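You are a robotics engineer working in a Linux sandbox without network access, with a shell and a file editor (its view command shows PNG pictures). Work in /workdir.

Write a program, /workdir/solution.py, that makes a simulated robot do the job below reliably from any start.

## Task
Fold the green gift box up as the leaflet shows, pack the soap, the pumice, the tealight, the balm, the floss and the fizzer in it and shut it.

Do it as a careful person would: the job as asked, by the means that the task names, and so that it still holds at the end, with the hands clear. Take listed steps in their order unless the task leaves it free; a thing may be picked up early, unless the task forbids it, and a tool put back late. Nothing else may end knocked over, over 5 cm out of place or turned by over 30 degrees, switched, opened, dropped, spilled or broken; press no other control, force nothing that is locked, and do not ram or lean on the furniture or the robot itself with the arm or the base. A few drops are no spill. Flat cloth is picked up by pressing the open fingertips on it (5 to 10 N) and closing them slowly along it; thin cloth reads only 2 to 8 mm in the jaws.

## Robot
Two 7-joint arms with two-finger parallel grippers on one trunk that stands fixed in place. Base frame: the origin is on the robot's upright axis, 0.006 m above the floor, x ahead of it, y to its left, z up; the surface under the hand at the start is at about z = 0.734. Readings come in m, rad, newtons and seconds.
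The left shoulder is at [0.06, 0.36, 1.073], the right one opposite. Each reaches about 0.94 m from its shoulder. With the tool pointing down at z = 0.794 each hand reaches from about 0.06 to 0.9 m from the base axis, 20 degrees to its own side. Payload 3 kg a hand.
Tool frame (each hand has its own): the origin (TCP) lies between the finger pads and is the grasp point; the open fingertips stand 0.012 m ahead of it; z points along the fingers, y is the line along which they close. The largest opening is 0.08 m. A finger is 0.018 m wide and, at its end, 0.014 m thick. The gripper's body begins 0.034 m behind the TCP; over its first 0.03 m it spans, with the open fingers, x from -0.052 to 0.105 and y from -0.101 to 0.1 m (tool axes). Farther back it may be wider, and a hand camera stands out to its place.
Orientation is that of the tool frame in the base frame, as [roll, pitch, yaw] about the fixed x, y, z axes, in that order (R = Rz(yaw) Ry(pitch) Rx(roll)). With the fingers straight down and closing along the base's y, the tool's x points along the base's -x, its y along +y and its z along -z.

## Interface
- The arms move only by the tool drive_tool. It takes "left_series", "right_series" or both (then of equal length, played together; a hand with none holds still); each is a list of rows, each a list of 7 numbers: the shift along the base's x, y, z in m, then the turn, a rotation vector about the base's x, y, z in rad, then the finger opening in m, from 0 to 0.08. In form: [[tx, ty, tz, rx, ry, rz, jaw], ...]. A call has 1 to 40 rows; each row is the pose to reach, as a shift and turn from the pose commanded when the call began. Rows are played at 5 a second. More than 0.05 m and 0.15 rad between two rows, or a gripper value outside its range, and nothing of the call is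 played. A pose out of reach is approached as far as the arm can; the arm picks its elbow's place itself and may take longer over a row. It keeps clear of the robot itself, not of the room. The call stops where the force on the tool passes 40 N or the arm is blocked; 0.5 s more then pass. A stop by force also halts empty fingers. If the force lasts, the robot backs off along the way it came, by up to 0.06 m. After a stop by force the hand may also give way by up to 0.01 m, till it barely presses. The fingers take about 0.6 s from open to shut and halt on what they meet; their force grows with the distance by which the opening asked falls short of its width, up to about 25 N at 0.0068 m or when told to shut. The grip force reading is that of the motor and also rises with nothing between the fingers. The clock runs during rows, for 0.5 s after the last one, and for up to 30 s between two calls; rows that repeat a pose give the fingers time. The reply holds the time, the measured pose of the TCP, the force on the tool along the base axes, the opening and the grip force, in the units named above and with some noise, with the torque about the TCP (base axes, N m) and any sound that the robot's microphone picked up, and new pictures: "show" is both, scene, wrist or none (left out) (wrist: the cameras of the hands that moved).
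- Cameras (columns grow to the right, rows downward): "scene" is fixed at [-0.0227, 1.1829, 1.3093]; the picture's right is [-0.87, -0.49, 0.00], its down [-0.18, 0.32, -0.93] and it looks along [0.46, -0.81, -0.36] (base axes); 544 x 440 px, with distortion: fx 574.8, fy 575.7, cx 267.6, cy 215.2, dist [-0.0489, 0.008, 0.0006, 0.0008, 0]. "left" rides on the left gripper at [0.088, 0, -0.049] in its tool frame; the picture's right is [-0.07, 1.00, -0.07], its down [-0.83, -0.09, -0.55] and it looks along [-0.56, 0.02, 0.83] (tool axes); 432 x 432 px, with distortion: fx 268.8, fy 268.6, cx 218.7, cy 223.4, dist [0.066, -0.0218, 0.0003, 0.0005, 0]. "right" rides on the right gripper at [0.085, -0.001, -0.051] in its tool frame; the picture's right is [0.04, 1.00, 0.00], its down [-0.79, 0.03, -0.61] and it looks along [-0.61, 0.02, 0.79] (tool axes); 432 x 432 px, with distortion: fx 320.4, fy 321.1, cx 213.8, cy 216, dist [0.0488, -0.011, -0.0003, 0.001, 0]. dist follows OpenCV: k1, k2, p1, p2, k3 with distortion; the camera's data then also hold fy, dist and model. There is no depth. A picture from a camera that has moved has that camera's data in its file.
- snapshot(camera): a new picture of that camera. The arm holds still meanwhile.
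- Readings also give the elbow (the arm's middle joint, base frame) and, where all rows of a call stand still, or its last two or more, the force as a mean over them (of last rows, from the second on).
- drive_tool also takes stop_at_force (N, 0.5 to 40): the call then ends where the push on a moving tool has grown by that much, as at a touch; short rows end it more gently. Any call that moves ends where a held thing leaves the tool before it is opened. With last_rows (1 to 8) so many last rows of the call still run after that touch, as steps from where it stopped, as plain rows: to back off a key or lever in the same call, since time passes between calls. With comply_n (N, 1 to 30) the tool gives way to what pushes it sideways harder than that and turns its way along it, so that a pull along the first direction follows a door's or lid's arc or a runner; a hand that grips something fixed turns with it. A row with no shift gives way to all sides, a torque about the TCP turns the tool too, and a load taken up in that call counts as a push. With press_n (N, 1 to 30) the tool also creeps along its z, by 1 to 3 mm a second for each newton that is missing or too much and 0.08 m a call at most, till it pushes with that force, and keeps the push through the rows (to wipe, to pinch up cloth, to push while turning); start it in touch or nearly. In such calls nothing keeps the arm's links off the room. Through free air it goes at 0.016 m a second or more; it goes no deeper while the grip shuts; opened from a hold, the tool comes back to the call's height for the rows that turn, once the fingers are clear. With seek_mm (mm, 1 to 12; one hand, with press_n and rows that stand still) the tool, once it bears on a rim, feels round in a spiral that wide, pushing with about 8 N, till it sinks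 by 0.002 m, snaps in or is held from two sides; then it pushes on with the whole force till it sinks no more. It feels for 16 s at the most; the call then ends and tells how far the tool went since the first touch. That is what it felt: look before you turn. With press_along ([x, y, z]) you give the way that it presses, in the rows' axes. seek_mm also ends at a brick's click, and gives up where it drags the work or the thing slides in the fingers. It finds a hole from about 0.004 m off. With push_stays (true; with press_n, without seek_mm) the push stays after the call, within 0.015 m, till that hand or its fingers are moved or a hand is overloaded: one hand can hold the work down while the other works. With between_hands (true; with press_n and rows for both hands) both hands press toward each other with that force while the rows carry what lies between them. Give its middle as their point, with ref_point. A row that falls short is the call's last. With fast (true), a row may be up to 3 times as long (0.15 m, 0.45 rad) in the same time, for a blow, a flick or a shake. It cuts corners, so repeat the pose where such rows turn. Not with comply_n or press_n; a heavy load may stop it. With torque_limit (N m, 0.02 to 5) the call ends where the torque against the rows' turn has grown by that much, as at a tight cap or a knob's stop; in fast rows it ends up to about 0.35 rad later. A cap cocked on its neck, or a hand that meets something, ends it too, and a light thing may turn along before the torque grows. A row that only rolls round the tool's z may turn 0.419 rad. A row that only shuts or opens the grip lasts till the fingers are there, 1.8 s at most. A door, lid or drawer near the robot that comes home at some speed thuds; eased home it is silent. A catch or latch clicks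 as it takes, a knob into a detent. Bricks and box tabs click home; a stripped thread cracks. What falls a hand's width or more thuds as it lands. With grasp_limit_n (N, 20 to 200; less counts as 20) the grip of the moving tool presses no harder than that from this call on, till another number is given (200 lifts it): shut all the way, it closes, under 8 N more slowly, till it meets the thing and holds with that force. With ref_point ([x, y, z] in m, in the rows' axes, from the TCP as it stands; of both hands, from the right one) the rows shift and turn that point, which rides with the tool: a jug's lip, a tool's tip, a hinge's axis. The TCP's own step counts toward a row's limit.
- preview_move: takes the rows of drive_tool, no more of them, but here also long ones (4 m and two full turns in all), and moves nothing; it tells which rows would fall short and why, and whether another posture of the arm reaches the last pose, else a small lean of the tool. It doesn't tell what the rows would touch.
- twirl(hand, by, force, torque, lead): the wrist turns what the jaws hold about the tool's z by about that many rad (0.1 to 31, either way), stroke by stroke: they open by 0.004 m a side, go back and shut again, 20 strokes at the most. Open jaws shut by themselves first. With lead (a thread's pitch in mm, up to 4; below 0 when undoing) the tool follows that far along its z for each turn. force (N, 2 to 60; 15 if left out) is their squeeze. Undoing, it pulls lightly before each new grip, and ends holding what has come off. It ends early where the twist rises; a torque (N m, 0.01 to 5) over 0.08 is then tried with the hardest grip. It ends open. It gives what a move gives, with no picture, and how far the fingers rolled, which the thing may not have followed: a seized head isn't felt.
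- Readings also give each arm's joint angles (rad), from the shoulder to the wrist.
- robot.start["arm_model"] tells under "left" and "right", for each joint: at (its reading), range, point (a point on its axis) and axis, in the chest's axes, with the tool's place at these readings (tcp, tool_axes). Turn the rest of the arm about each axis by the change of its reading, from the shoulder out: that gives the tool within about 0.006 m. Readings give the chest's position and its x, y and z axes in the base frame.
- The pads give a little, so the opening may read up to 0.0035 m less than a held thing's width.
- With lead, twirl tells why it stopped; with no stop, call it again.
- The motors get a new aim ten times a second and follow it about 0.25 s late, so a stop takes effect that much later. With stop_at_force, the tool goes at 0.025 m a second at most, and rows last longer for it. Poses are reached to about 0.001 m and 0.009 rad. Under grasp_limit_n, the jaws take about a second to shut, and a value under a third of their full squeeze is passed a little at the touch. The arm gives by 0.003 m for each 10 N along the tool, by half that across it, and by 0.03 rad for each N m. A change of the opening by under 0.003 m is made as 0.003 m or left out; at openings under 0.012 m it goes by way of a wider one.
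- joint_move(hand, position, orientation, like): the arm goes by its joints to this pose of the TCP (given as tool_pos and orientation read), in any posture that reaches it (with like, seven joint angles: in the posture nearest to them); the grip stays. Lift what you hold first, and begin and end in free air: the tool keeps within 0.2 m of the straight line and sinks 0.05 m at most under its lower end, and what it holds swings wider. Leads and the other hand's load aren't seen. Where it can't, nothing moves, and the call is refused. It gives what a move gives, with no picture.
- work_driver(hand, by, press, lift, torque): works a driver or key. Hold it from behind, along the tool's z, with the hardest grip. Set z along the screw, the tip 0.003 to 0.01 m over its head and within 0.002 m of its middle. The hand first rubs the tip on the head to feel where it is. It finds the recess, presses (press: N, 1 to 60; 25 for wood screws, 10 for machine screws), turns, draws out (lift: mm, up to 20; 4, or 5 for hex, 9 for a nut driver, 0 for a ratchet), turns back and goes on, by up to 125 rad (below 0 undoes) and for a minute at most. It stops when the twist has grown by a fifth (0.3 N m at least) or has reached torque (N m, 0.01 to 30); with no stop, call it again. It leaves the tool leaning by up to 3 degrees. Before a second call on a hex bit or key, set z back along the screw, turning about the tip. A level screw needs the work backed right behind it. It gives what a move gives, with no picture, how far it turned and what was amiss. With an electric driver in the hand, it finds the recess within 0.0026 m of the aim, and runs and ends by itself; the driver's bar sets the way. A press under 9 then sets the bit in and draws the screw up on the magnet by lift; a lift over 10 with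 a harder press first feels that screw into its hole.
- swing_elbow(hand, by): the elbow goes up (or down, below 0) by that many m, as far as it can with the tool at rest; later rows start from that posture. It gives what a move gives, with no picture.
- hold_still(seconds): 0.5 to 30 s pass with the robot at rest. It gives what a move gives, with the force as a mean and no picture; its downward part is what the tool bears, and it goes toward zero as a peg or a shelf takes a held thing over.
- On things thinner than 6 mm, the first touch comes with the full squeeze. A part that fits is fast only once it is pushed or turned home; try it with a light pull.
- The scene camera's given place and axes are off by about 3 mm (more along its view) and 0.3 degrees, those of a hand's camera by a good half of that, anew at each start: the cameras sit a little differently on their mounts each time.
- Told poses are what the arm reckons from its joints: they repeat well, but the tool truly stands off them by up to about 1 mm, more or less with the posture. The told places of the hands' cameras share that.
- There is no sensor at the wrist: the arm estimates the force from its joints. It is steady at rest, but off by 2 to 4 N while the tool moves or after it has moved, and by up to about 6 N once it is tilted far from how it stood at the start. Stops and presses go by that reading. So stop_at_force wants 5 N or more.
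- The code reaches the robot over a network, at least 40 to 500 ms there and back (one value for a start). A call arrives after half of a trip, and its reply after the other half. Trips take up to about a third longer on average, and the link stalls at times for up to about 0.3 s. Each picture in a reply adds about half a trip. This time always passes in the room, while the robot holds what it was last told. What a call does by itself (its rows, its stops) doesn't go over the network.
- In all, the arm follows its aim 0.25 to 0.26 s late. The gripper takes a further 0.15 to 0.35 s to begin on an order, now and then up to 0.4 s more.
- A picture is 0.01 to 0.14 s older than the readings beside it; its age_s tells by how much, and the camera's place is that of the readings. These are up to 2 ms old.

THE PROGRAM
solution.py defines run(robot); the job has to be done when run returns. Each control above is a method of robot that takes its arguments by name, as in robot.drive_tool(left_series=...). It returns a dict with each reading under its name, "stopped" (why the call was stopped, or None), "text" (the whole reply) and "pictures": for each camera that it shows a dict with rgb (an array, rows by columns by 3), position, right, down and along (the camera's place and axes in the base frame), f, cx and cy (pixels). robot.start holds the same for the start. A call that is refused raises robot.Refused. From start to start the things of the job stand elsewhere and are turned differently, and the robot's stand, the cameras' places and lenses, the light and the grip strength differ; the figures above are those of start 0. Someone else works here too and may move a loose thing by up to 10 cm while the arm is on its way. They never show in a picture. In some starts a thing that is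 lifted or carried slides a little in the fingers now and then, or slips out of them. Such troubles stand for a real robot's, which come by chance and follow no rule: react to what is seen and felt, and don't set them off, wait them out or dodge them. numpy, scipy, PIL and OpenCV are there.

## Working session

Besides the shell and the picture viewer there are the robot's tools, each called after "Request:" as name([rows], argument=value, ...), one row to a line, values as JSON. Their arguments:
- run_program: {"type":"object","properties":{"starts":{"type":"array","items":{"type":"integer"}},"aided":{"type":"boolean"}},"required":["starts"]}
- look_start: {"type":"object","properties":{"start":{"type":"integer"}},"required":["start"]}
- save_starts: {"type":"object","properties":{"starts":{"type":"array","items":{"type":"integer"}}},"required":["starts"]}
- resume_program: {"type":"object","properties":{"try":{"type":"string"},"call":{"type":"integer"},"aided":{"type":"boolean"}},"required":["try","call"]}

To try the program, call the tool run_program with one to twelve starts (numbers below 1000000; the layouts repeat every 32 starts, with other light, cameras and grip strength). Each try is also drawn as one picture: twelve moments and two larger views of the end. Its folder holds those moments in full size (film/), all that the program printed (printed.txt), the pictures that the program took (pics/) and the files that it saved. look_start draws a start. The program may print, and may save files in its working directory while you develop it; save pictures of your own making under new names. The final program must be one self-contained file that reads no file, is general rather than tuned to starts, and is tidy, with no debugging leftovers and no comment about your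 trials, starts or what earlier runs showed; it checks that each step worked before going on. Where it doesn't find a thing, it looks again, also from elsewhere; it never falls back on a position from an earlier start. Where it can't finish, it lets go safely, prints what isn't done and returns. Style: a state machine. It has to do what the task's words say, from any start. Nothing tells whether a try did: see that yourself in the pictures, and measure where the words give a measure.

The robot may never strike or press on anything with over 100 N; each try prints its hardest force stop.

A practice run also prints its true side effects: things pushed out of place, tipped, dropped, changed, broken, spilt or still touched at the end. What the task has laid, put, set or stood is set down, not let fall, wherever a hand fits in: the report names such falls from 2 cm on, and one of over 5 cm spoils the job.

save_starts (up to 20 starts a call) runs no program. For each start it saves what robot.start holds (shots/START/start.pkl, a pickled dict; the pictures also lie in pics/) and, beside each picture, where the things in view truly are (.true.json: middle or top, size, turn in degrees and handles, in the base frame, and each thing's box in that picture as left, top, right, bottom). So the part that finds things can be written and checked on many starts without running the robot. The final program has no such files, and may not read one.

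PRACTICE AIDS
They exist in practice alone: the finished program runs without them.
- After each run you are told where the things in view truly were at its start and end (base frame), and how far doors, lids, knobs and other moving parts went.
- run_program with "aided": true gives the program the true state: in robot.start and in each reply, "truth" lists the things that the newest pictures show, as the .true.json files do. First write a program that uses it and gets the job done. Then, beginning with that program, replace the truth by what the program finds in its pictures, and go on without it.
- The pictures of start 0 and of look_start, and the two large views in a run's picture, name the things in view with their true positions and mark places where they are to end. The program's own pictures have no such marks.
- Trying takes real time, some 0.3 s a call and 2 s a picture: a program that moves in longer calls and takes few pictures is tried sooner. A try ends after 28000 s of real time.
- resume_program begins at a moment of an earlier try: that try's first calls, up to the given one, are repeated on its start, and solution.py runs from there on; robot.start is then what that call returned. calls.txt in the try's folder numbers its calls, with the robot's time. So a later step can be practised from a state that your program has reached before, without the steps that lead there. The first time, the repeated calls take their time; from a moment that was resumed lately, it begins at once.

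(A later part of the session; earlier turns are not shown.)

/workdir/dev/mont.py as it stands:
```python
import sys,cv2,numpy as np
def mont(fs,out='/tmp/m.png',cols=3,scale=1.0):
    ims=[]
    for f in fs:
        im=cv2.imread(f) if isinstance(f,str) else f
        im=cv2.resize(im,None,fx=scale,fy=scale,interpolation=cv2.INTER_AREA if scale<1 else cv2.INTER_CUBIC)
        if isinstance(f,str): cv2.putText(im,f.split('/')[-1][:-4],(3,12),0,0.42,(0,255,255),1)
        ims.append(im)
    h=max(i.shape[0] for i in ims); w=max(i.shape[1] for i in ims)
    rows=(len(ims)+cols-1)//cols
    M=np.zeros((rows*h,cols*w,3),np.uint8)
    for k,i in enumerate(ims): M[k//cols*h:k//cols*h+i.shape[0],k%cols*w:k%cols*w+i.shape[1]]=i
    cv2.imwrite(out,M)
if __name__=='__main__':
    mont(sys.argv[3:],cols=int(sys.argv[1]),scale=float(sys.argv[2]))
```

```bash
cd /workdir && cat src/a_geometry.py src/b_box.py
```

```text
"""Fold the green gift box, pack the six things in it and shut it.

Lengths are in mm and angles in degrees. The box's own frame has its origin on the table under
the middle of its floor, x to the right and y toward the lid. A hand's pose is the vector
[x, y, z, heading, tilt, roll, jaw]; the heading is the side on which its camera stands.
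"""
import copy
import itertools
from collections import Counter
from contextlib import suppress
from dataclasses import dataclass, replace

import cv2
import numpy as np
from scipy.ndimage import map_coordinates
from scipy.optimize import minimize
from scipy.spatial import ConvexHull
from scipy.spatial.transform import Rotation

SIDE = {-1: 'left', 1: 'right'}
FLIP = np.diag([1.0, -1.0, -1.0])
TIP, HALF, THICK = 12.0, 8.7, 13.5      # a fingertip's lead on the TCP, half width and thickness
REACH = 785                             # how far from its shoulder an upright hand works
WEIGHTS = (1, 2.5, 1.5)                 # how much brightness, red to green and green to blue count in an edge


# ---------------------------------------------------------------- geometry

def vec(*values):
    return np.array(values, float)


def unit(v):
    return v / np.linalg.norm(v, axis=-1, keepdims=True)


def cosd(angle):
    return np.cos(np.radians(angle))


def sind(angle):
    return np.sin(np.radians(angle))


def wrap(angle, period=360):
    return (angle + period / 2) % period - period / 2


def rz(angle):
    c, s = cosd(angle), sind(angle)
    return np.array([[c, -s, 0], [s, c, 0], [0, 0, 1]])


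def axes(q):
    """The tool's axes in a pose."""
    return Rotation.from_euler('ZYX', q[3:6], degrees=True).as_matrix() @ FLIP


def angles(tool_axes, near):
    """Heading (the one nearest to `near`), tilt and roll of these tool axes."""
    heading, tilt, roll = Rotation.from_matrix(tool_axes @ FLIP).as_euler('ZYX', degrees=True)
    return near + wrap(heading - near), tilt, roll


def pose(point, heading=180, tilt=0, roll=0, jaw=0, at=(0, 0, TIP)):
    """The pose that puts the tool's point `at` on `point`."""
    q = vec(0, 0, 0, heading, tilt, roll, jaw)
    q[:3] = np.asarray(point) - axes(q) @ at
    return q


def shifted(q, shift):
    return np.r_[q[:3] + shift, q[3:]]


def opened(q, jaw):
    return np.r_[q[:6], np.clip(jaw, 0, 80)]


def raised(q, z):
    return shifted(q, (0, 0, max(z - q[2], 0)))


def swung(q, point, axis, angle):
    """The pose turned about a line."""
    turn = Rotation.from_rotvec(np.radians(angle) * axis).as_matrix()
    return np.r_[point + turn @ (q[:3] - point), angles(turn @ axes(q), q[3]), q[6]]


def from_shoulder(k, point):
    return np.r_[point[:2] - (60, -360 * k), 0]


def leaned(k, q, point):
    """The pose, leaned about the point toward the shoulder as far as the arm's reach needs."""
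    axis = unit(np.cross(from_shoulder(k, q), (0, 0, 1)))
    for angle in range(0, 41, 2):
        lean = swung(q, point, axis, angle)
        if np.linalg.norm(from_shoulder(k, lean[:3] - 207 * axes(lean)[:, 2])) < REACH:
            break
    return lean


def finger(q, sign, rise=0):
    """Points round one finger, that far up from its tip."""
    corners = [(x, sign * (q[6] / 2 + y), TIP - rise) for x in (-HALF, 0, HALF) for y in (0, THICK + 0.35 * rise)]
    return q[:3] + np.array(corners) @ axes(q).T


class Frame:
    """A frame that lies on the table."""

    def __init__(self, origin, yaw):
        self.origin, self.yaw, self.turn = np.array(origin, float), yaw, rz(yaw)

    def point(self, x, y, z=0):
        return self.origin + self.turn @ vec(x, y, z)

    def local(self, points):
        return (points - self.origin) @ self.turn

    def toward(self, other, share):
        return Frame(self.origin + share * (other.origin - self.origin),
                     self.yaw + share * wrap(other.yaw - self.yaw))

    def side(self, k, x, y, z, tilt=0, jaw=0, at=(0, 0, TIP), roll=0, swing=0):
        """A pose of the hand on side k (-1 left, 1 right), mirrored for the left one.

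        Unswung, the camera points outward; `at` is (outward, toward the lid, along the fingers).
        """
        heading = 180 + wrap(self.yaw + 90) + k * (90 + swing)
        return pose(self.point(k * x, y, z), heading, tilt, k * roll, jaw, (at[0], -k * at[1], at[2]))


def robust_step(misfit, guess, spread, noise):
    """A better guess, with little heed to misfits beyond the noise; `spread` is how far it is apt to lie from 0."""
    now = misfit(guess)
    slopes = np.column_stack([misfit(guess + nudge) - now for nudge in 0.01 * np.eye(len(guess))]) / 0.01
    step, prior = np.zeros(len(guess)), (3 / spread) ** 2
    for scale in noise * np.geomspace(3, 1, 12):
        weighted = slopes.T / (1 + ((now + slopes @ step) / scale) ** 2)
        step = -np.linalg.solve(weighted @ slopes + np.diag(prior), weighted @ now + prior * guess)
    return guess + step


def read(image, pixels, order=1):
    return map_coordinates(image, [pixels[..., 1], pixels[..., 0]], order=order, mode='nearest')


class View:
    """A picture from a hand's camera, less the part that its fingers hide."""

    def __init__(self, picture, hand):
        self.eye = 1000 * np.asarray(picture['position'], float)
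        self.axes = np.column_stack([picture['right'], picture['down'], picture['along']])
        self.focal = vec(picture['f'], picture.get('fy', picture['f']))
        self.centre = vec(picture['cx'], picture['cy'])
        self.dist = picture.get('dist', np.zeros(5))
        r, g, b = np.moveaxis(np.log(cv2.GaussianBlur(np.float32(picture['rgb']), (0, 0), 0.7) + 10), 2, 0)
        self.colour = np.dstack([(r + g) / 2, r - g, g - b])
        self.clear = np.ones(r.shape, np.uint8)
        for sign in (-1, 1):
            outline = self.project(np.r_[finger(hand, sign, -2), finger(hand, sign, 45)])
            cv2.fillConvexPoly(self.clear, cv2.convexHull(np.int32(outline)), 0)
        self.clear = cv2.erode(self.clear, np.ones((13, 13)), borderValue=0)
        card = np.median(np.r_[(g - r)[(g - r > 0.14) & (g - b > 0.05)], np.full(500, 0.36)])
        self.green = np.float32(np.clip(np.minimum(g - r - 0.45 * card, g - b + 0.2) / (0.4 * card), -1, 1) * self.clear)

    def corrected(self, error):
        """The view with its camera shifted (three lengths) and turned (three angles) in its own axes."""
        view = copy.copy(self)
        view.eye = self.eye + self.axes @ error[:3]
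        view.axes = self.axes @ Rotation.from_rotvec(error[3:], degrees=True).as_matrix()
        return view

    def project(self, points):
        seen = (points - self.eye) @ self.axes
        x, y = np.moveaxis(np.clip(seen[..., :2] / np.maximum(seen[..., 2:], 1), -1.3, 1.3), -1, 0)
        k1, k2, p1, p2, k3 = self.dist
        r = x * x + y * y
        gain = 1 + r * (k1 + r * (k2 + r * k3))
        return self.centre + self.focal * np.stack(
            [x * gain + 2 * p1 * x * y + p2 * (r + 2 * x * x),
             y * gain + 2 * p2 * x * y + p1 * (r + 2 * y * y)], -1)

    def shows(self, pixels):
        return read(self.clear, pixels, order=0) > 0

    def plan(self, image, xs, ys, z):
        """The image laid out on a level plane (rows along x), and where it is known."""
        x, y = np.meshgrid(xs, ys, indexing='ij')
        pixels = self.project(np.dstack([x, y, np.full(x.shape, z)])).astype(np.float32)
        return (cv2.remap(image, pixels, None, cv2.INTER_LINEAR, borderMode=cv2.BORDER_REPLICATE),
                self.shows(pixels))


def find_table_edge(groups, z, nearest, farthest):
    """The frame on the table's front edge: the line that is an edge in each group of views."""
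    xs, ys = np.arange(180, 680, 1.5), np.arange(-540, 541, 6.0)
    slopes = np.tan(np.radians(np.arange(-12, 12.1, 0.2)))
    rows = np.arange(len(xs))[:, None] + slopes[:, None, None] * ys / 1.5
    columns = np.broadcast_to(np.arange(len(ys)), rows.shape)
    score = (xs > nearest) & (xs < farthest)
    for group in groups:
        total, count = 0, 0
        for view in group:
            image, known = view.plan(view.colour, xs, ys, z)
            rise = np.linalg.norm(np.gradient(cv2.GaussianBlur(image, (0, 0), 1.5), axis=0) * WEIGHTS, axis=2)
            total, count = total + np.tanh(rise / 0.05) * known, count + known
        total, count = (map_coordinates(np.float32(a), [rows, columns], order=1).sum(2) for a in (total, count))
        score = score * (total + 8) / (count + 30)
    slope, row = np.unravel_index(score.argmax(), score.shape)
    return Frame((xs[row], 0, z), -90 - np.degrees(np.arctan(slopes[slope])))


# ---------------------------------------------------------------- seeing the box

class Panel:
    """One convex piece of the 3 mm card as it lies in the flat blank; its first edge is its crease."""

    def __init__(self, parent, corners, creases=(0,)):
        self.parent = parent
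        self.corners = np.c_[np.array(corners, float), np.zeros(len(corners))]
        steps = np.roll(self.corners, -1, 0) - self.corners
        outward = unit(np.cross(steps, (0, 0, 1)))
        outward *= np.sign(outward[0] @ (self.corners[0] - self.corners.mean(0)))
        self.axis = np.cross((0, 0, 1), outward[0])
        self.solid = np.r_[self.corners + (0, 0, 1.5), self.corners - (0, 0, 1.5)]
        self.normals = np.r_[outward, [(0, 0, 1), (0, 0, -1)]]
        self.offsets = np.r_[np.sum(outward * self.corners, 1), 1.5, 1.5]
        self.is_green = np.r_[np.isin(np.arange(len(corners)), creases), True, True]
        counts = np.maximum(np.linalg.norm(steps, axis=1) // 4, 1).astype(int)
        edge = np.repeat(np.arange(len(corners)), counts)
        share = np.concatenate([(np.arange(n) + 0.5) / n for n in counts])
        self.rim = self.corners[edge] + share[:, None] * steps[edge]
        self.rim_along, self.rim_out = unit(steps)[edge], outward[edge]

    def hit(self, eye, rays):
        """How far along each ray it meets the card, and whether the card is green there."""
        slope = rays @ self.normals.T + 1e-9
        reach = (self.offsets - self.normals @ eye) / slope
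        entry = np.where(slope < 0, reach, -np.inf)
        met = entry.max(1) < np.where(slope > 0, reach, np.inf).min(1)
        return np.where(met, entry.max(1), np.inf), met & self.is_green[entry.argmax(1)]


def cut_blank():
    def strip(parent, y0, y1, half0, half1, creases=(0, 2)):
        return Panel(parent, [(-half0, y0), (half0, y0), (half1, y1), (-half1, y1)], creases)

    panels = {'floor': strip(None, -64, 64, 91.5, 91.5, range(4)),
              'front': strip('floor', -64, -102, 92.5, 92.5),
              'top': strip('front', -102, -109, 88, 88),
              'inner': strip('top', -109, -144, 88, 85.5, (0,)),
              'back': strip('floor', 64, 102, 91.5, 91.5),
              'lid': strip('back', 102, 220.3, 86.7, 86.7, range(4)),
              'flap': strip('lid', 220.3, 249, 81, 70.5, (0,))}
    for k, side in SIDE.items():
        for name, parent, corners, creases in (
                ('side', 'floor', [(91.5, -61), (91.5, 61), (128.5, 61), (128.5, -61)], (0, 1, 3)),
                ('front ear', f'{side} side', [(95, -61), (126.7, -61), (126.7, -89), (117.5, -109), (95, -109)], (0,)),
                ('back ear', f'{side} side', [(95, 61), (126.7, 61), (126.7, 87), (117.5, 106), (95, 106)], (0,)),
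                ('wing', 'lid', [(86.7, 107.5), (86.7, 213), (116, 202), (116, 141), (108, 126), (99, 114)], (0,))):
            panels[f'{side} {name}'] = Panel(parent, np.array(corners) * (k, 1), creases)
    return panels


PANELS = cut_blank()


class Box(Frame):
    """The box's place on the table and the angle of each crease."""

    def __init__(self, origin, yaw, folds=None):
        super().__init__(origin, yaw)
        self.folds = dict(folds or dict.fromkeys(PANELS, 0.0))

    def changed(self, names, change):
        """The box after a change of x, y, z, yaw and the named creases."""
        folds = {name: self.folds[name] + by for name, by in zip(names, change[4:])}
        return Box(self.origin + change[:3], self.yaw + change[3], self.folds | folds)

    def folded(self, folds):
        return Box(self.origin, self.yaw, self.folds | folds)

    def is_begun(self):
        return any(self.folds.values())

    def frames(self):
        """The turn and shift that carry each panel from the flat blank into the room."""
        frames = {None: (self.turn, self.origin + (0, 0, 1.5))}
        turns = Rotation.from_rotvec([p.axis * self.folds[n] for n, p in PANELS.items()], degrees=True)
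        for (name, panel), fold in zip(PANELS.items(), turns.as_matrix()):
            turn, shift = frames[panel.parent]
            frames[name] = turn @ fold, shift + turn @ (panel.corners[0] - fold @ panel.corners[0])
        del frames[None]
        return frames

    def solids(self):
        return [PANELS[name].solid @ turn.T + shift for name, (turn, shift) in self.frames().items()]

    def distance(self, points):
        """How far the points lie outside of it, seen from above."""
        hulls = [ConvexHull(solid[:, :2]).equations for solid in self.solids()]
        return np.min([np.max(points[..., :2] @ hull[:, :2].T + hull[:, 2], -1) for hull in hulls], 0)

    def cover(self, views):
        """How much more green than other ground the box's shape covers in the views."""
        solids, total = self.solids(), 0
        ends = np.cumsum([len(solid) for solid in solids])[:-1]
        for view in views:
            green = view.green[::2, ::2]
            mask = np.zeros(green.shape, np.uint8)
            for pixels in np.split(np.int32(8 * view.project(np.concatenate(solids))), ends):
                cv2.fillConvexPoly(mask, cv2.convexHull(pixels), 1, shift=4)
            total += green[mask > 0].sum()
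        return total

    def edges(self, view, names=PANELS):
        """Where the view should show green ending: rim points by panel, pixels, outward normals."""
        frames, owners, rims, points, steps = self.frames(), [], [], [], []
        for name in names:
            panel, (turn, shift) = PANELS[name], frames[name]
            eye = (view.eye - shift) @ turn
            rim = panel.rim + (0, 0, 1.5 * np.sign(eye[2]))
            step = unit(np.cross(rim - eye, panel.rim_along))
            step *= np.sign(np.sum(step * panel.rim_out, 1, keepdims=True) + 1e-9)
            owners += [name] * len(rim)
            rims.append(rim)
            points.append(rim @ turn.T + shift)
            steps.append(step @ turn.T)
        owners, rims, points, steps = np.array(owners), *map(np.concatenate, (rims, points, steps))
        rays = np.r_[points - 1.3 * steps, points + 1.3 * steps] - view.eye
        reach, green = map(np.array, zip(*(PANELS[name].hit((view.eye - shift) @ turn, rays @ turn)
                                           for name, (turn, shift) in frames.items())))
        first = reach.argmin(0)
        inside, outside = np.split(green[first, np.arange(len(rays))], 2)
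        pixels = view.project(points)
        keep = inside & ~outside & (np.array(list(frames))[first[:len(points)]] == owners) & view.shows(pixels)
        return ({name: rims[keep & (owners == name)] for name in names}, pixels[keep],
                unit(view.project((points + steps)[keep]) - pixels[keep]))

    def support(self, views, names=PANELS):
        """The share of these panels' expected edges that the views bear out."""
        gaps = np.concatenate([edge_gaps(view, *self.edges(view, names)[1:], 2.0) for view in views])
        return np.isfinite(gaps).sum() / (len(gaps) + 4)

    def matches(self, view, reach):
        """Rim points by panel, the pixels at which the view shows them, and the edges' normals."""
        rims, pixels, normals = self.edges(view)
        return rims, pixels + edge_gaps(view, pixels, normals, reach)[:, None] * normals, normals

    def misfit(self, views, matches):
        frames, parts = self.frames(), []
        for view, (rims, found, normals) in zip(views, matches):
            points = np.concatenate([rim @ frames[name][0].T + frames[name][1] for name, rim in rims.items()])
            parts.append(np.nan_to_num(np.sum((view.project(points) - found) * normals, 1)))
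        return np.concatenate(parts)

    def snapped(self, views, names=(), z_spread=0.01):
        """The box with its place and the named creases fitted to the nearest edges."""
        spread = np.r_[30, 30, z_spread, np.full(1 + len(names), 30)]
        change = np.zeros(len(spread))
        for reach in (10, 6, 4, 3):
            matches = [self.changed(names, change).matches(view, reach) for view in views]
            change = robust_step(lambda by: self.changed(names, by).misfit(views, matches), change, spread, reach / 4)
        return self.changed(names, change)

    def fitted(self, views, names=()):
        """The box that fits the views, searched for from this one."""
        box, best = self, self.cover(views)
        outer = [name for name in names if 'ear' not in name]
        for size in (8, 4, 2):
            moves = np.diag(size * np.r_[1, 1, 0, 0.5, np.ones(len(outer))])
            for _ in range(12):
                before = best
                for move in np.r_[moves, -moves]:
                    trial = box.changed(outer, move)
                    cover = trial.cover(views)
                    if cover > best + 5:
                        box, best = trial, cover
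                if best == before:
                    break
        box = box.snapped(views, outer)
        for name in names:
            if name.startswith(('left', 'right')):
                trials = [box.folded({name: angle}) for angle in range(-48 if 'ear' in name else 0, 136, 3)]
                box = max(trials, key=lambda t: t.support(views, [name]) - abs(t.folds[name] - self.folds[name]) / 400)
        return box.snapped(views, names)

    def merit(self, views):
        return self.cover(views) * (1 + self.support(views))

    def found_in(self, views):
        """A box of this shape anywhere in these views of the table, roughly; or None."""
        xs, ys, z = np.arange(150, 1100, 4.0), np.arange(-750, 750, 4.0), self.origin[2]
        plans = [view.plan(view.green, xs, ys, z + 3) for view in views]
        green = np.float32(sum(image * known for image, known in plans) / (0.01 + sum(known for _, known in plans)))
        found = []
        for yaw in range(-180, 180, 4):
            shape = np.zeros((141, 141), np.float32)
            for solid in Box((0, 0, 0), yaw, self.folds).solids():
                cv2.fillConvexPoly(shape, cv2.convexHull(np.int32(np.round(solid[:, 1::-1] / 4 + 70))), 1)
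            match = cv2.filter2D(green, -1, shape / shape.sum(), borderType=cv2.BORDER_CONSTANT)
            row, column = np.unravel_index(match.argmax(), match.shape)
            found.append((match.max(), xs[row], ys[column], yaw))
        score, x, y, yaw = max(found)
        return Box((x, y, z), yaw, self.folds) if score > 0.5 else None


def edge_gaps(view, pixels, normals, reach):
    """How far along each normal green ends in the picture; nan where it doesn't within reach."""
    steps = np.arange(-reach, reach + 0.1, 0.5)
    green = read(view.green, pixels[:, None] + steps[:, None] * normals[:, None])
    before, after = green[:, :-1], green[:, 1:]
    gaps = np.where((before > 0) & (after <= 0), steps[:-1] + 0.5 * before / np.maximum(before - after, 1e-6), np.inf)
    gaps = gaps[np.arange(len(gaps)), np.abs(gaps).argmin(1)]
    return np.where(np.isfinite(gaps), gaps, np.nan)


def camera_errors(blank, views):
    """How far each hand's camera is off its told place, from views (left, right, left ...) of the flat blank."""
    def scene(guess):
        errors = np.split(guess, [6, 12])
        return blank.changed((), errors[2]), [view.corrected(errors[i % 2]) for i, view in enumerate(views)]

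    spread = np.r_[np.tile([2, 2, 3, 0.2, 0.2, 0.2], 2), 30, 30, 0.2, 30]
    guess = np.zeros(len(spread))
    for reach in (12, 7, 4, 3):
        box, corrected = scene(guess)
        matches = [box.matches(view, reach) for view in corrected]
        guess = robust_step(lambda by: Box.misfit(*scene(by), matches), guess, spread, reach / 4)
    return dict(zip(SIDE, np.split(guess, [6, 12])))
```

```bash
cd /workdir && cat src/c_things.py; cat dev/shim.py; cat dev/l; cat dev/mk
```

```text
# ---------------------------------------------------------------- seeing the things

@dataclass
class Kind:
    size: tuple         # length, width, height
    corner: float       # radius of the corners seen from above; None for an oval or a disc
    rim: tuple          # log(red / green) and log(green / blue) near the rim, and how far each strays
    core: tuple = None  # the same for a label in the middle


KINDS = {'soap': Kind((54, 36, 18), 3, (0.36, -0.08, 0.12, 0.14)),
         'pumice': Kind((56, 37, 19.3), None, (0.04, 0.03, 0.09, 0.12)),
         'tealight': Kind((38, 38, 16), None, (0.03, 0.11, 0.09, 0.14)),
         'balm': Kind((43, 43, 18.3), None, (-0.5, -0.45, 0.35, 0.25)),
         'floss': Kind((46.3, 40.2, 17.2), 5, (0.02, 0.05, 0.09, 0.12), (-0.55, 0, 0.25, 0.18)),
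         'fizzer': Kind((42, 42, 19), None, (0.15, 1.1, 0.14, 0.45))}
FACES = ((0, 1, 2), (0, 2, 1), (1, 2, 0))   # which sizes lie along, across and upright: flat, on edge, on end


@dataclass
class Thing:
    name: str
    place: np.ndarray   # the middle of its foot
    yaw: float = 0.0    # the direction of its length
    scale: float = 1.0
    face: tuple = FACES[0]
    score: float = 0.0

    @property
    def size(self):
        return np.take(KINDS[self.name].size, self.face) * vec(self.scale, self.scale, 1)

    @property
    def flat(self):
        return self.face == FACES[0]

    @property
    def round(self):
        return self.size[0] == self.size[1]

    def outline(self, count=48):
        """Evenly spread points round its foot, and the normals there."""
        half, corner = self.size[:2] / 2, KINDS[self.name].corner if self.flat else 3
        turn = np.arange(1, 362, 2)
        ring = np.c_[cosd(turn), sind(turn)]
        ring = ring * half if corner is None else np.sign(ring) * (half - corner) + corner * ring
        way = np.r_[0, np.cumsum(np.linalg.norm(np.diff(ring, axis=0), axis=1))]
        marks = (np.arange(count) + 0.5) * way[-1] / count
        before, after = (np.column_stack([np.interp(marks + by, way, values) for values in ring.T]) @ rz(self.yaw).T[:2]
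                         for by in (-0.3, 0.3))
        return self.place + (before + after) / 2, np.cross(unit(after - before), (0, 0, 1))

    def distance(self, points):
        """How far the points lie outside of it, seen from above."""
        ring, normals = self.outline(24)
        return np.max(points @ normals.T - np.sum(ring * normals, 1), -1)

    def contrast(self, view):
        """How well the view shows the outline of its top and the near side of its foot."""
        ring, normals = self.outline()
        near = np.clip(3 * np.sum(unit(view.eye - ring) * normals, 1), 0, 0.7)
        points, normals = np.r_[ring + (0, 0, self.size[2]), ring], np.r_[normals, normals]
        inner, outer = view.project(points - 1.4 * normals), view.project(points + 0.6 * normals)
        rise = np.column_stack([read(image, inner) - read(image, outer) for image in np.moveaxis(view.colour, 2, 0)])
        sharp = np.tanh(np.linalg.norm(rise * WEIGHTS, axis=1) / 0.5) * view.shows(outer)
        return np.mean(sharp * np.r_[np.ones(len(ring)), near])

    def snapped(self, views):
        """The thing moved onto the sharpest outline close by."""
        def moved(by):
            return replace(self, place=self.place + (*by[:2], 0), yaw=self.yaw + 3 * by[2],
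                           scale=np.clip(1 + 0.03 * by[3], 0.9, 1.1))

        def misfit(by):
            return -sum(moved(by).contrast(view) for view in views)

        start = min(itertools.product(range(-6, 7, 2), range(-6, 7, 2), [0], (-1.2, 1.2)), key=misfit)
        options = {'initial_simplex': start + np.eye(5, 4, -1), 'xatol': 0.05, 'fatol': 1e-3}
        return moved(minimize(misfit, start, method='Nelder-Mead', options=options).x)


class Patch:
    """A square of a view, laid out at the height of a thing's top."""

    def __init__(self, view, middle, reach, height=18, cell=2.0):
        xs, ys = (np.arange(at - reach, at + reach, cell) for at in middle[:2])
        self.places = np.dstack([*np.meshgrid(xs, ys, indexing='ij'), np.full((len(xs), len(ys)), middle[2])])
        self.cell, self.pad = cell, int(40 / cell)
        image, self.known = view.plan(view.colour, xs, ys, middle[2] + height)
        self.colour = cv2.GaussianBlur(image, (0, 0), 0.8)
        dx, dy = np.gradient(self.colour * np.float32(WEIGHTS), cell, axis=(0, 1))
        rises = [np.linalg.norm(dx * cosd(angle) + dy * sind(angle), axis=2) for angle in range(0, 180, 15)]
        self.sharp = [self.padded(np.tanh(np.maximum(across - along, 0) / 0.05))
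                      for across, along in zip(rises, rises[6:] + rises[:6])]

    def padded(self, image):
        return np.pad(np.float32(image * self.known), self.pad)

    def mean(self, images, offsets):
        """For each cell, the mean of the images at these offsets from it."""
        cells = np.round(offsets[:, :2] / self.cell).astype(int) + self.pad
        rows, columns = self.known.shape
        return sum(image[i:i + rows, j:j + columns] for image, (i, j) in zip(images, cells)) / len(cells)

    def tint(self, hue):
        """How well each cell has this colour, from 0 to 1."""
        stray = np.sum(((self.colour[..., 1:] - hue[:2]) / hue[2:]) ** 2, 2)
        return self.padded(1 / (1 + (stray / 2.5) ** 2))

    def search(self, name, allowed, face=None):
        """The best match among the allowed cells: lying flat and in its colours, or else by this face's outline."""
        kind = KINDS[name]
        best = model = Thing(name, np.zeros(3), face=face or FACES[0])
        rim, core = self.tint(kind.rim), self.tint(kind.core or kind.rim)
        for yaw, scale in itertools.product([0] if model.round else range(0, 180, 10), (0.95, 1.01, 1.07)):
            ring, normals = replace(model, yaw=yaw, scale=scale).outline(32)
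            turns = np.round(np.degrees(np.arctan2(normals[:, 1], normals[:, 0])) / 15).astype(int) % 12
            score = self.mean([self.sharp[turn] for turn in turns], ring) * allowed
            if face is None:
                score *= self.mean([rim] * 16, 0.82 * ring[::2]) * self.mean([core] * 8, 0.4 * ring[::4])
            cell = np.unravel_index(score.argmax(), score.shape)
            if score[cell] > best.score:
                best = replace(model, place=self.places[cell], yaw=yaw, score=score[cell])
        return best


def find_things(patches, is_allowed):
    """The things that these patches show, by name; a place goes to the thing that matches it best."""
    allowed, found = [is_allowed(patch.places) for patch in patches], {}

    def search(name):
        return max((patch.search(name, cells) for patch, cells in zip(patches, allowed)), key=lambda t: t.score)

    matches = [search(name) for name in KINDS]
    while matches and (best := max(matches, key=lambda t: t.score)).score > 0.35:
        found[best.name] = best
        allowed = [cells & (np.linalg.norm(patch.places - best.place, axis=2) > 30) for patch, cells in zip(patches, allowed)]
        matches = [t if np.linalg.norm(t.place - best.place) > 30 else search(t.name) for t in matches if t is not best]
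    return found


import sys,pickle,os,time,traceback
import main
from main import *
np.set_printoptions(precision=1,suppress=True,linewidth=220)
NAME={'front wall':'front','wall top':'top','inner wall':'inner','back wall':'back','lid flap':'flap','left lid wing':'left wing','right lid wing':'right wing'}
def ab(n): return ''.join(w[0] for w in n.split()) if ' ' in n else n[:2]
class Done(BaseException): pass
class Spy:
    def __init__(s,r,n=0):
        s.r=r; s.n=n; s.T={}; s.fresh={}; s.Refused=r.Refused; s.start=r.start; s.peak={'left':0,'right':0}; s.note(r.start); s.det=open('detail.txt','w',buffering=1); s.where=''
    def note(s,o):
        s.t=o.get('time') or s.__dict__.get('t',0)
        for t in o.get('truth') or []:
            n=t['name'].replace('green gift box ','').replace('green gift ',''); n=NAME.get(n,n); s.T[n]=s.fresh[n]=t
    def __getattr__(s,name):
        def f(**kw):
            s.n+=1; o=getattr(s.r,name)(**kw); s.note(o)
            if name!='snapshot':
                for h in s.peak: s.peak[h]=max(s.peak[h],np.linalg.norm(o[h+'_wrist_force']))
                if 'heard' in o: print('   heard',s.n,o['heard'])
                if 'out of reach' in o['text']: print('   REACH',s.n,[l for l in o['text'].split('\n') if 'out of reach' in l])
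            return o
        return f
def run(robot,until=None,resume=None,film=(),stop_on_trouble=False,margin=False):
    sys.stdout=open('log.txt','w',buffering=1)
    if resume:
        D=pickle.load(open(f'/workdir/runs/{resume[0]}/states.pkl','rb'))[resume[1]]; spy=Spy(robot,resume[1])
        job=Job.__new__(Job); job.__dict__.update(pickle.loads(D['job'])); job.arms=Arms.__new__(Arms); job.arms.__dict__.update(pickle.loads(D['arms'])); job.arms.robot=spy; job.arms.reply=robot.start
    else: spy=Spy(robot); job=Job(spy)
    states={}; looks=[]
    def truthline():
        b=spy.T.get('box'); return ' '.join(f"{ab(n)}{t['now']:.0f}" for n,t in spy.fresh.items() if 'now' in t and abs(t['now'])>1.5)+(f" {b['centre']} {b['yaw']} {b['tilt']}" if b else '')
    def wrapstate(name):
        f=getattr(Job,name)
        def g(self):
            if name==until: raise Done
            states[spy.n]=dict(state=name,job=pickle.dumps({k:v for k,v in self.__dict__.items() if k not in('arms','first_views')}),arms=pickle.dumps({k:v for k,v in self.arms.__dict__.items() if k not in('robot','reply','seen')}))
            print(f'> {name} {spy.n} t{spy.t:.0f}',end=''); return f(self)
        g.__name__=name; setattr(Job,name,g)
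    for n in STATES:
        if hasattr(Job,n): wrapstate(n)
    def after(owner,name,post):
        f=getattr(owner,name)
        def g(*a,**k):
            pre=job.box; r=f(*a,**k); post(r,pre,*a); return r
        setattr(owner,name,g)
    def sawbox(views,pre,self,names=(),*a):
        b=self.box; t=spy.T.get('box'); s=f'  box sup {b.support(views):.2f}'
        s+=f" err {(b.origin-1000*np.array(t['centre']))[:2]} {wrap(b.yaw-t['yaw']):.1f}" if t else ''
        print(s,'at',self.edge.local(b.origin)[:2].round(),f'{wrap(b.yaw-self.edge.yaw):.0f}',' '.join(f"{ab(n)} {b.folds[n]:.0f}"+(f"/{spy.T[n]['now']:.0f}" if n in spy.fresh else '') for n in PANELS if n in names))
    after(Job,'see_box',sawbox)
    look=Arms.look
    def lookx(self,sides=SIDE):
        pics=[]; snap=spy.snapshot; n0=spy.n; old=spy.fresh; spy.fresh={}
        def sn(camera): o=snap(camera=camera); pics.append((o['pictures'][camera],self.measured(-1 if camera=='left' else 1))); return o
        spy.snapshot=sn; r=look(self,sides); del spy.snapshot
        if pics: looks.append(dict(n=spy.n,by=sys._getframe(1).f_code.co_name,hands=[q for p,q in pics],sides=list(sides),box=job.box,unchanged=job.unchanged,errors=self.camera_errors,things=dict(job.things),T=dict(spy.T),fresh=list(spy.fresh),table=job.table,names=sys._getframe(1).f_locals.get('names'),thing=sys._getframe(1).f_locals.get('thing') or sys._getframe(2).f_locals.get('name')))
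        else: spy.fresh=old
        return r
    Arms.look=lookx
    def err(t):
        u=spy.T.get(t.name)
        return f"{t.name[:4]} {t.score:.2f}"+(f" e{(t.place-1000*np.array(u['centre']))[:2]}"+('' if t.round else f" {wrap(t.yaw-u['yaw'],180):.0f}")+f" w{t.size[1]-1000*u['size'][1]:.0f}"+(f" TILT{u['tilt']}" if u['tilt']>2 else '') if u else f' {t.place[:2].round()}')
    after(Job,'see_thing',lambda t,*a:print('  saw',err(t),'' if t.flat else t.face))
    after(Job,'see_contents',lambda r,*a:job.contents and print('  in:',*[err(t)+f' r{room_for_lid(job.box,t.outline()[0]):.0f};' for t in ([job.contents[n] for n in KINDS if n in job.contents][-1 if len(job.contents)<6 else 0:])]))
    after(main,'choose_slot',lambda t,*a:print('  slot',job.box.local(t.place)[:2]-SLOTS[t.name][:2],f'room {t.score:.1f}'))
    after(Job,'feel_table',lambda r,*a:print(f'  table {job.table:.1f}',spy.T['box']['foot_top_z'] if spy.T else '',job.edge.origin[0],round(job.edge.yaw,1),[f'{t.score:.2f}' for t in job.things.values()]))
    def stroke(owner,name):
        f=getattr(owner,name)
        def g(*a,**k):
            spy.peak={'left':0,'right':0}; spy.where=name
            try: r=f(*a,**k)
            finally: spy.where=''
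            print(f'  {name}',a[2] if len(a)>2 and isinstance(a[2],int) else '',f"F {spy.peak['left']:.0f} {spy.peak['right']:.0f}",'' if r is None else np.round(r,1)); return r
        setattr(owner,name,g)
    for n in STROKES:
        if hasattr(main,n): stroke(main,n)
    play=Arms.play
    def playx(self,rows,options):
        if spy.where in film: spy.fresh={}; options=dict(options,show='both')
        try: play(self,rows,options)
        finally: print(spy.n,sys._getframe(2).f_code.co_name,sys._getframe(2).f_lineno,*[f"|{(self.measured(k)-self.aim[k])[:3]} F{np.round(self.reply[h+'_wrist_force']).astype(int)} w{self.measured(k)[6]:.1f} q{np.degrees(self.reply[h+'_joint angles']).round().astype(int).tolist()}" for k,h in SIDE.items()],truthline() if spy.where in film else '',file=spy.det)
        if margin and spy.where:
            d=(self.aim[1]-self.aim[-1])[:3]*(1,1,0)
            if np.linalg.norm(d)<200:
                spy.n+=1; o=robot.preview_move(left_series=[[0,-0.002*i,0,0,0,0,self.aim[-1][6]/1000] for i in range(1,21)]); t=o['text'] if isinstance(o,dict) else str(o)
                if 'meet' in t: print('     margin',sys._getframe(2).f_code.co_name,sys._getframe(2).f_lineno,t[:130].replace('\n',' '),np.round(self.reply['left_elbow'],2).tolist(),np.round(self.reply['right_elbow'],2).tolist())
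    Arms.play=playx
    if stop_on_trouble:
        let_go=Job.let_go; count=[0]
        def lg(self):
            spy.fresh={}; [spy.snapshot(camera=c) for c in ('scene',)]; self.arms.look(); print('  at',spy.n,truthline()); count[0]+=1
            if count[0]>=stop_on_trouble: raise Done
            let_go(self)
        Job.let_go=lg
    if resume: Job.find_box=getattr(Job,D['state'])
    try: job.run()
    except Done: pass
    except Exception: traceback.print_exc(file=sys.stdout)
    print('end',spy.n,round(spy.t),'cpu',round(time.process_time()))
    pickle.dump(states,open('states.pkl','wb')); pickle.dump(looks,open('looks.pkl','wb'))
STATES='find_box feel_table check_cameras raise_sides turn_ears fold_front seat_tabs crease_lid pack shut_lid check_lid'.split()
STROKES='slide raise_side fold_ears roll_front lock_front crease_wing crease_flap lower_lid tuck_flap press_lid set_down'.split()
#!/bin/bash
cd /workdir/runs; for d in $(ls -d */ | tail -${1:-1}); do echo "== $d"; cut -c1-${2:-220} $d/log.txt; done
#!/bin/bash
cd /workdir; cat src/[a-z]_*.py > dev/main.py
```

```bash
cd /workdir && ls runs/055_start2; ls runs/055_start2/pics | tail -20; cat runs/055_start2/log.txt | cut -c1-220 | tail -45
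```

```text
calls.txt
detail.txt
film
film.png
log.txt
looks.pkl
pics
printed.txt
solution.py
states.pkl
159_scene.json
159_scene.png
160_left.json
160_left.png
161_right.json
161_right.png
168_left.json
168_left.png
169_right.json
169_right.png
171_left.json
171_left.png
172_right.json
172_right.png
177_scene.json
177_scene.png
178_left.json
178_left.png
179_right.json
179_right.png
> find_box 0 t0> feel_table 13 t12  table 742.0 [0.742, 0.745] 394.5 -91.8 ['0.99', '0.97', '0.96', '0.88', '0.87', '0.71']
> check_cameras 19 t30> raise_sides 22 t32  box sup 0.83 err [-1.4 -0.7] -0.1 at [ 45. 171.] 1 
  saw pumi 0.98 e[-0.4  0. ] 0 w-0 
  set_down  F 2 3 
  saw balm 0.91 e[-0.  -1.9] w-0 
  set_down  F 2 2 
  saw soap 0.91 e[-0.9 -0.6] -0 w-0 
  set_down  F 2 4 
  saw flos 0.79 e[-0.5 -1.2] -0 w-1 
  set_down  F 4 1 
> raise_sides 66 t113  box sup 0.82 err [-1.4 -0.8] -0.1 at [ 45. 171.] 1 
raise_sides: stopped in row 5 (left hand): the force on the tool passed its limit at 40 N (the readings are from after the stop); the commanded pose is now the measured one
  at 78  [0.565, -0.05, 0.744] -91.0 0
> raise_sides 82 t140  box sup 0.65 err [-1.5 -1.2] 0.0 at [ 46. 171.] 1 
  slide  F 21 13 
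> raise_sides 97 t161  box sup 0.68 err [-1.1 -1.6] -0.2 at [ 2. 26.] -0 
  raise_side -1 F 15 23 
> raise_sides 108 t192  box sup 0.64 err [-1.6 -1.2] 0.2 at [ 2. 26.] -0 ls 96/95 lfe -48/-42 lbe -36/-42
  raise_side 1 F 28 9 
> raise_sides 119 t224  box sup 0.66 err [-1.1 -1.5] -0.0 at [ 3. 26.] -0 ls 95/95 lfe -47/-42 lbe -36/-42 rs 94/92 rfe -33/-33 rbe -34/-33
> turn_ears 122 t226  box sup 0.64 err [-1.3 -1.5] -0.1 at [ 3. 26.] -0 ls 95/95 lfe -48/-42 lbe -36/-42 rs 94/92 rfe -33/-33 rbe -34/-33
turn_ears: stopped in row 7 (left hand): the force on the tool passed its limit at 58 N (the readings are from after the stop); the commanded pose is now the measured one
  at 132 ls95 rs92 rbe-33 lbe-42 lfe-42 rfe-33 [0.422, -0.002, 0.744] -92.0 0
> turn_ears 136 t249  box sup 0.63 err [-1.1 -1. ] -0.1 at [ 2. 27.] -0 ls 96/95 lfe -48/-42 lbe -36/-42 rs 94/92 rfe -33/-33 rbe -34/-33
turn_ears: stopped in row 5 (left hand): the force on the tool passed its limit at 40 N (the readings are from after the stop); the commanded pose is now the measured one
  at 149 ls95 rs92 lbe-42 rbe-33 lfe-42 rfe-33 [0.422, -0.002, 0.744] -92.0 0
end 149 262 cpu 14
```

```bash
cd /workdir && awk '$1>=68 && $1<=96 || $1>=122' runs/055_start2/detail.txt | cut -c1-230; grep -n -E "^ *(7[0-6]|12[4-9]|14[0-6])\b" runs/055_start2/calls.txt | cut -c1-200
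```

```text
70 travel 654 |[0.3 0.6 0.2] F[-2 -1 -1] w79.9 q[11, 23, 19, 107, -10, 51, -57] |[ 0.3 -0.3  0.2] F[ 2 -2  0] w79.9 q[0, 16, 20, 118, -7, 47, -64] 
73 slide 699 |[-0.4 -0.1 -0. ] F[ 0  0 -3] w0.0 q[-32, 59, 63, 112, -67, 56, -26] |[-0.1  0.4  0.6] F[ 1 -1  2] w0.0 q[-48, 58, 67, 121, -70, 56, -29] 
74 slide 700 |[-0.9 -0.1 -0.6] F[-3  0  1] w0.0 q[-28, 63, 57, 110, -71, 52, -24] |[-0.1 -0.2  0.2] F[ 1 -2 -1] w0.0 q[-44, 63, 60, 118, -76, 53, -27] 
75 slide 701 |[0. 0. 0.] F[-1  1 -1] w0.0 q[-27, 63, 57, 109, -71, 52, -24] |[0. 0. 0.] F[0 1 0] w0.0 q[-43, 63, 60, 118, -76, 52, -27] 
79 let_go 1412 |[0.1 0.3 0. ] F[-1  1 -1] w25.1 q[-27, 63, 57, 109, -71, 52, -24] |[ 0.1 -0.1 -0.1] F[0 1 0] w0.0 q[-43, 63, 60, 118, -76, 52, -27] 
80 let_go 1412 |[0.1 0.3 0. ] F[-1  1 -1] w25.1 q[-27, 63, 57, 109, -71, 52, -24] |[ 0.1 -0.1  0. ] F[0 1 0] w25.1 q[-43, 63, 60, 118, -76, 52, -27] 
81 let_go 1417 |[-0.3  0.8  0.4] F[ 0 -2  0] w25.1 q[-37, 51, 73, 113, -57, 63, -30] |[ 0.1 -0.1  0. ] F[ 0 -1  1] w25.1 q[-43, 63, 60, 118, -76, 52, -27] 
82 let_go 1417 |[-0.3  0.6  0.2] F[ 0 -1  0] w25.1 q[-37, 51, 73, 113, -57, 63, -30] |[ 0.2 -0.2 -0.2] F[-1 -2  1] w25.1 q[-54, 51, 79, 122, -59, 63, -33] 
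83 travel 654 |[-0.   0.6 -0.1] F[ 2  1 -2] w79.9 q[-57, 44, 92, 135, -53, 61, -23] |[-0.4  0.3  0.1] F[ 0 -1  0] w79.9 q[-59, 47, 94, 136, -56, 62, -18] 
88 travel 654 |[-0.5 -0.3 -0. ] F[-2 -1 -1] w79.9 q[-32, 57, 78, 103, -59, 73, -30] |[ 0.3 -0.8 -0.1] F[ 0 -3  1] w79.9 q[-50, 55, 82, 114, -60, 71, -32] 
91 travel 654 |[-0.3 -0.4 -0. ] F[-2 -1 -1] w79.9 q[-32, 57, 78, 103, -59, 73, -29] |[ 0.3  0.1 -0.1] F[-1 -2  0] w79.9 q[-50, 55, 82, 114, -60, 71, -32] 
92 slide 699 |[-0.4  0.  -0.3] F[-1 -1  0] w0.0 q[-34, 63, 66, 112, -70, 60, -24] |[0.2 0.1 0.2] F[ 1 -1  0] w0.0 q[-50, 61, 69, 121, -73, 59, -28] 
93 slide 700 |[-0.2  0.1 -0.5] F[-3  1 -1] w0.0 q[-30, 67, 61, 109, -75, 57, -23] |[0.1 0.2 0.1] F[ 0 -1  1] w0.0 q[-46, 66, 63, 118, -78, 56, -26] 
94 slide 701 |[0.9 5.2 3.7] F[-7 15 13] w0.0 q[-29, 67, 61, 109, -75, 57, -22] |[-0.1 -0.9  0.7] F[ 1 -4  3] w0.0 q[-44, 66, 62, 117, -79, 56, -25] 
95 slide 702 |[2.3 1.  3.5] F[4 5 7] w0.0 q[-43, 58, 62, 136, -84, 49, -9] |[ 2.2 -3.8  0.8] F[  3 -12   4] w0.0 q[-46, 60, 64, 138, -87, 52, -5] 
96 slide 703 |[ 0.2 -1.7  2.2] F[-2 -4  5] w0.0 q[-45, 57, 62, 137, -84, 48, -9] |[ 0.8 -0.4 -0.2] F[ 0 -1  0] w0.0 q[-47, 60, 64, 138, -87, 51, -5] 
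123 travel 654 |[ 0.2 -0.1 -0.4] F[-3 -1  0] w79.9 q[-56, 52, 92, 134, -59, 66, -20] |[0.4 0.2 0.4] F[ 2 -1 -1] w79.9 q[-58, 56, 94, 135, -62, 69, -15] 
126 travel 654 |[ 0.4 -0.  -0.4] F[-3 -1  0] w79.9 q[-56, 52, 92, 134, -59, 66, -20] |[0.5 0.3 0.4] F[ 1 -1 -1] w79.9 q[-58, 56, 94, 135, -62, 69, -15] 
127 slide 699 |[-0.3 -0.6 -0.2] F[ 0  0 -2] w0.0 q[-48, 56, 72, 139, -77, 52, -11] |[-0.6 -0.1 -0.1] F[ 0 -1  2] w0.0 q[-52, 59, 74, 141, -80, 55, -6] 
128 slide 700 |[-0.5  0.1  0.1] F[0 1 0] w0.0 q[-42, 60, 63, 136, -85, 49, -8] |[-0.2  0.1 -0.7] F[ 1 -1  1] w0.0 q[-46, 63, 65, 138, -88, 52, -3] 
129 slide 701 |[0. 0. 0.] F[0 1 1] w9.8 q[-40, 60, 63, 135, -85, 49, -6] |[0. 0. 0.] F[-1 -1  1] w0.0 q[-44, 63, 65, 137, -88, 52, -2] 
133 let_go 1412 |[0.5 0.  0. ] F[ 0  1 -1] w25.1 q[-40, 60, 63, 135, -85, 49, -6] |[ 0.  -0.2  0. ] F[ 0 -1  1] w0.0 q[-44, 63, 65, 137, -88, 52, -2] 
134 let_go 1412 |[0.5 0.  0. ] F[ 0  1 -1] w25.1 q[-40, 60, 63, 135, -85, 49, -6] |[ 0.  -0.2  0. ] F[ 0 -1  1] w25.1 q[-44, 63, 65, 137, -88, 52, -2] 
135 let_go 1417 |[ 0.1 -0.  -0.5] F[ 0  0 -2] w25.1 q[-57, 52, 89, 140, -63, 60, -16] |[ 0.  -0.2  0. ] F[-1 -1  2] w25.1 q[-44, 63, 65, 137, -88, 52, -2] 
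136 let_go 1417 |[ 0.1  0.1 -0.5] F[ 0  1 -1] w25.1 q[-57, 52, 89, 140, -63, 60, -16] |[ 0.2 -0.2 -0.2] F[ 0 -2 -1] w25.1 q[-59, 56, 91, 142, -67, 63, -10] 
137 travel 654 |[ 0.9 -0.1  0.4] F[-1  0  0] w79.9 q[-47, 53, 84, 119, -59, 69, -27] |[ 0.6 -0.3 -0.1] F[0 0 0] w79.9 q[-50, 57, 87, 121, -61, 71, -22] 
140 travel 654 |[0.1 0.2 0.1] F[1 0 0] w79.9 q[-56, 51, 92, 133, -59, 66, -20] |[ 0.8 -0.1 -0. ] F[ 1 -1  1] w79.9 q[-58, 55, 94, 135, -61, 69, -15] 
143 travel 654 |[1.  0.5 0.3] F[0 0 1] w79.9 q[-56, 51, 92, 134, -58, 66, -20] |[ 1.  -0.3  0.1] F[ 1 -1  1] w79.9 q[-58, 55, 94, 135, -61, 69, -15] 
144 slide 699 |[-0.2  0.5 -0.4] F[1 1 1] w0.0 q[-48, 55, 72, 139, -76, 51, -11] |[ 0.2 -0.3 -0.4] F[-1  0  0] w0.0 q[-51, 58, 74, 141, -79, 54, -6] 
145 slide 700 |[ 0.5  0.3 -0.3] F[ 0 -2  1] w0.0 q[-42, 59, 63, 136, -83, 48, -8] |[-0.1 -0.4 -0.2] F[0 0 2] w0.0 q[-45, 62, 65, 138, -87, 51, -3] 
146 slide 701 |[0. 0. 0.] F[-1 -1  1] w0.0 q[-41, 59, 63, 135, -84, 49, -7] |[0. 0. 0.] F[-1 -2  1] w0.0 q[-44, 62, 64, 137, -87, 51, -2] 
70:70 118.5 s drive_tool
71:71 120.8 s joint_move
72:72 123.3 s joint_move
73:73 125.0 s drive_tool
74:74 126.6 s drive_tool
75:75 128.2 s drive_tool
76:76 128.3 s snapshot
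124:124 229.7 s snapshot
125:125 229.9 s snapshot
126:126 231.9 s drive_tool
127:127 233.7 s drive_tool
128:128 235.3 s drive_tool
129:129 237.3 s drive_tool
140:140 254.5 s drive_tool
141:141 254.6 s snapshot
142:142 254.8 s snapshot
143:143 256.9 s drive_tool
144:144 258.6 s drive_tool
145:145 260.2 s drive_tool
146:146 261.8 s drive_tool
```

```bash
cd /workdir && ls runs/055_start2/pics | grep scene; python dev/mont.py 3 1 runs/055_start2/pics/159_scene.png runs/055_start2/pics/160_left.png runs/055_start2/pics/161_right.png runs/055_start2/pics/177_scene.png runs/055_start2/pics/178_left.png runs/055_start2/pics/179_right.png
```

```text
000_scene.json
000_scene.png
095_scene.json
095_scene.png
159_scene.json
159_scene.png
177_scene.json
177_scene.png
```

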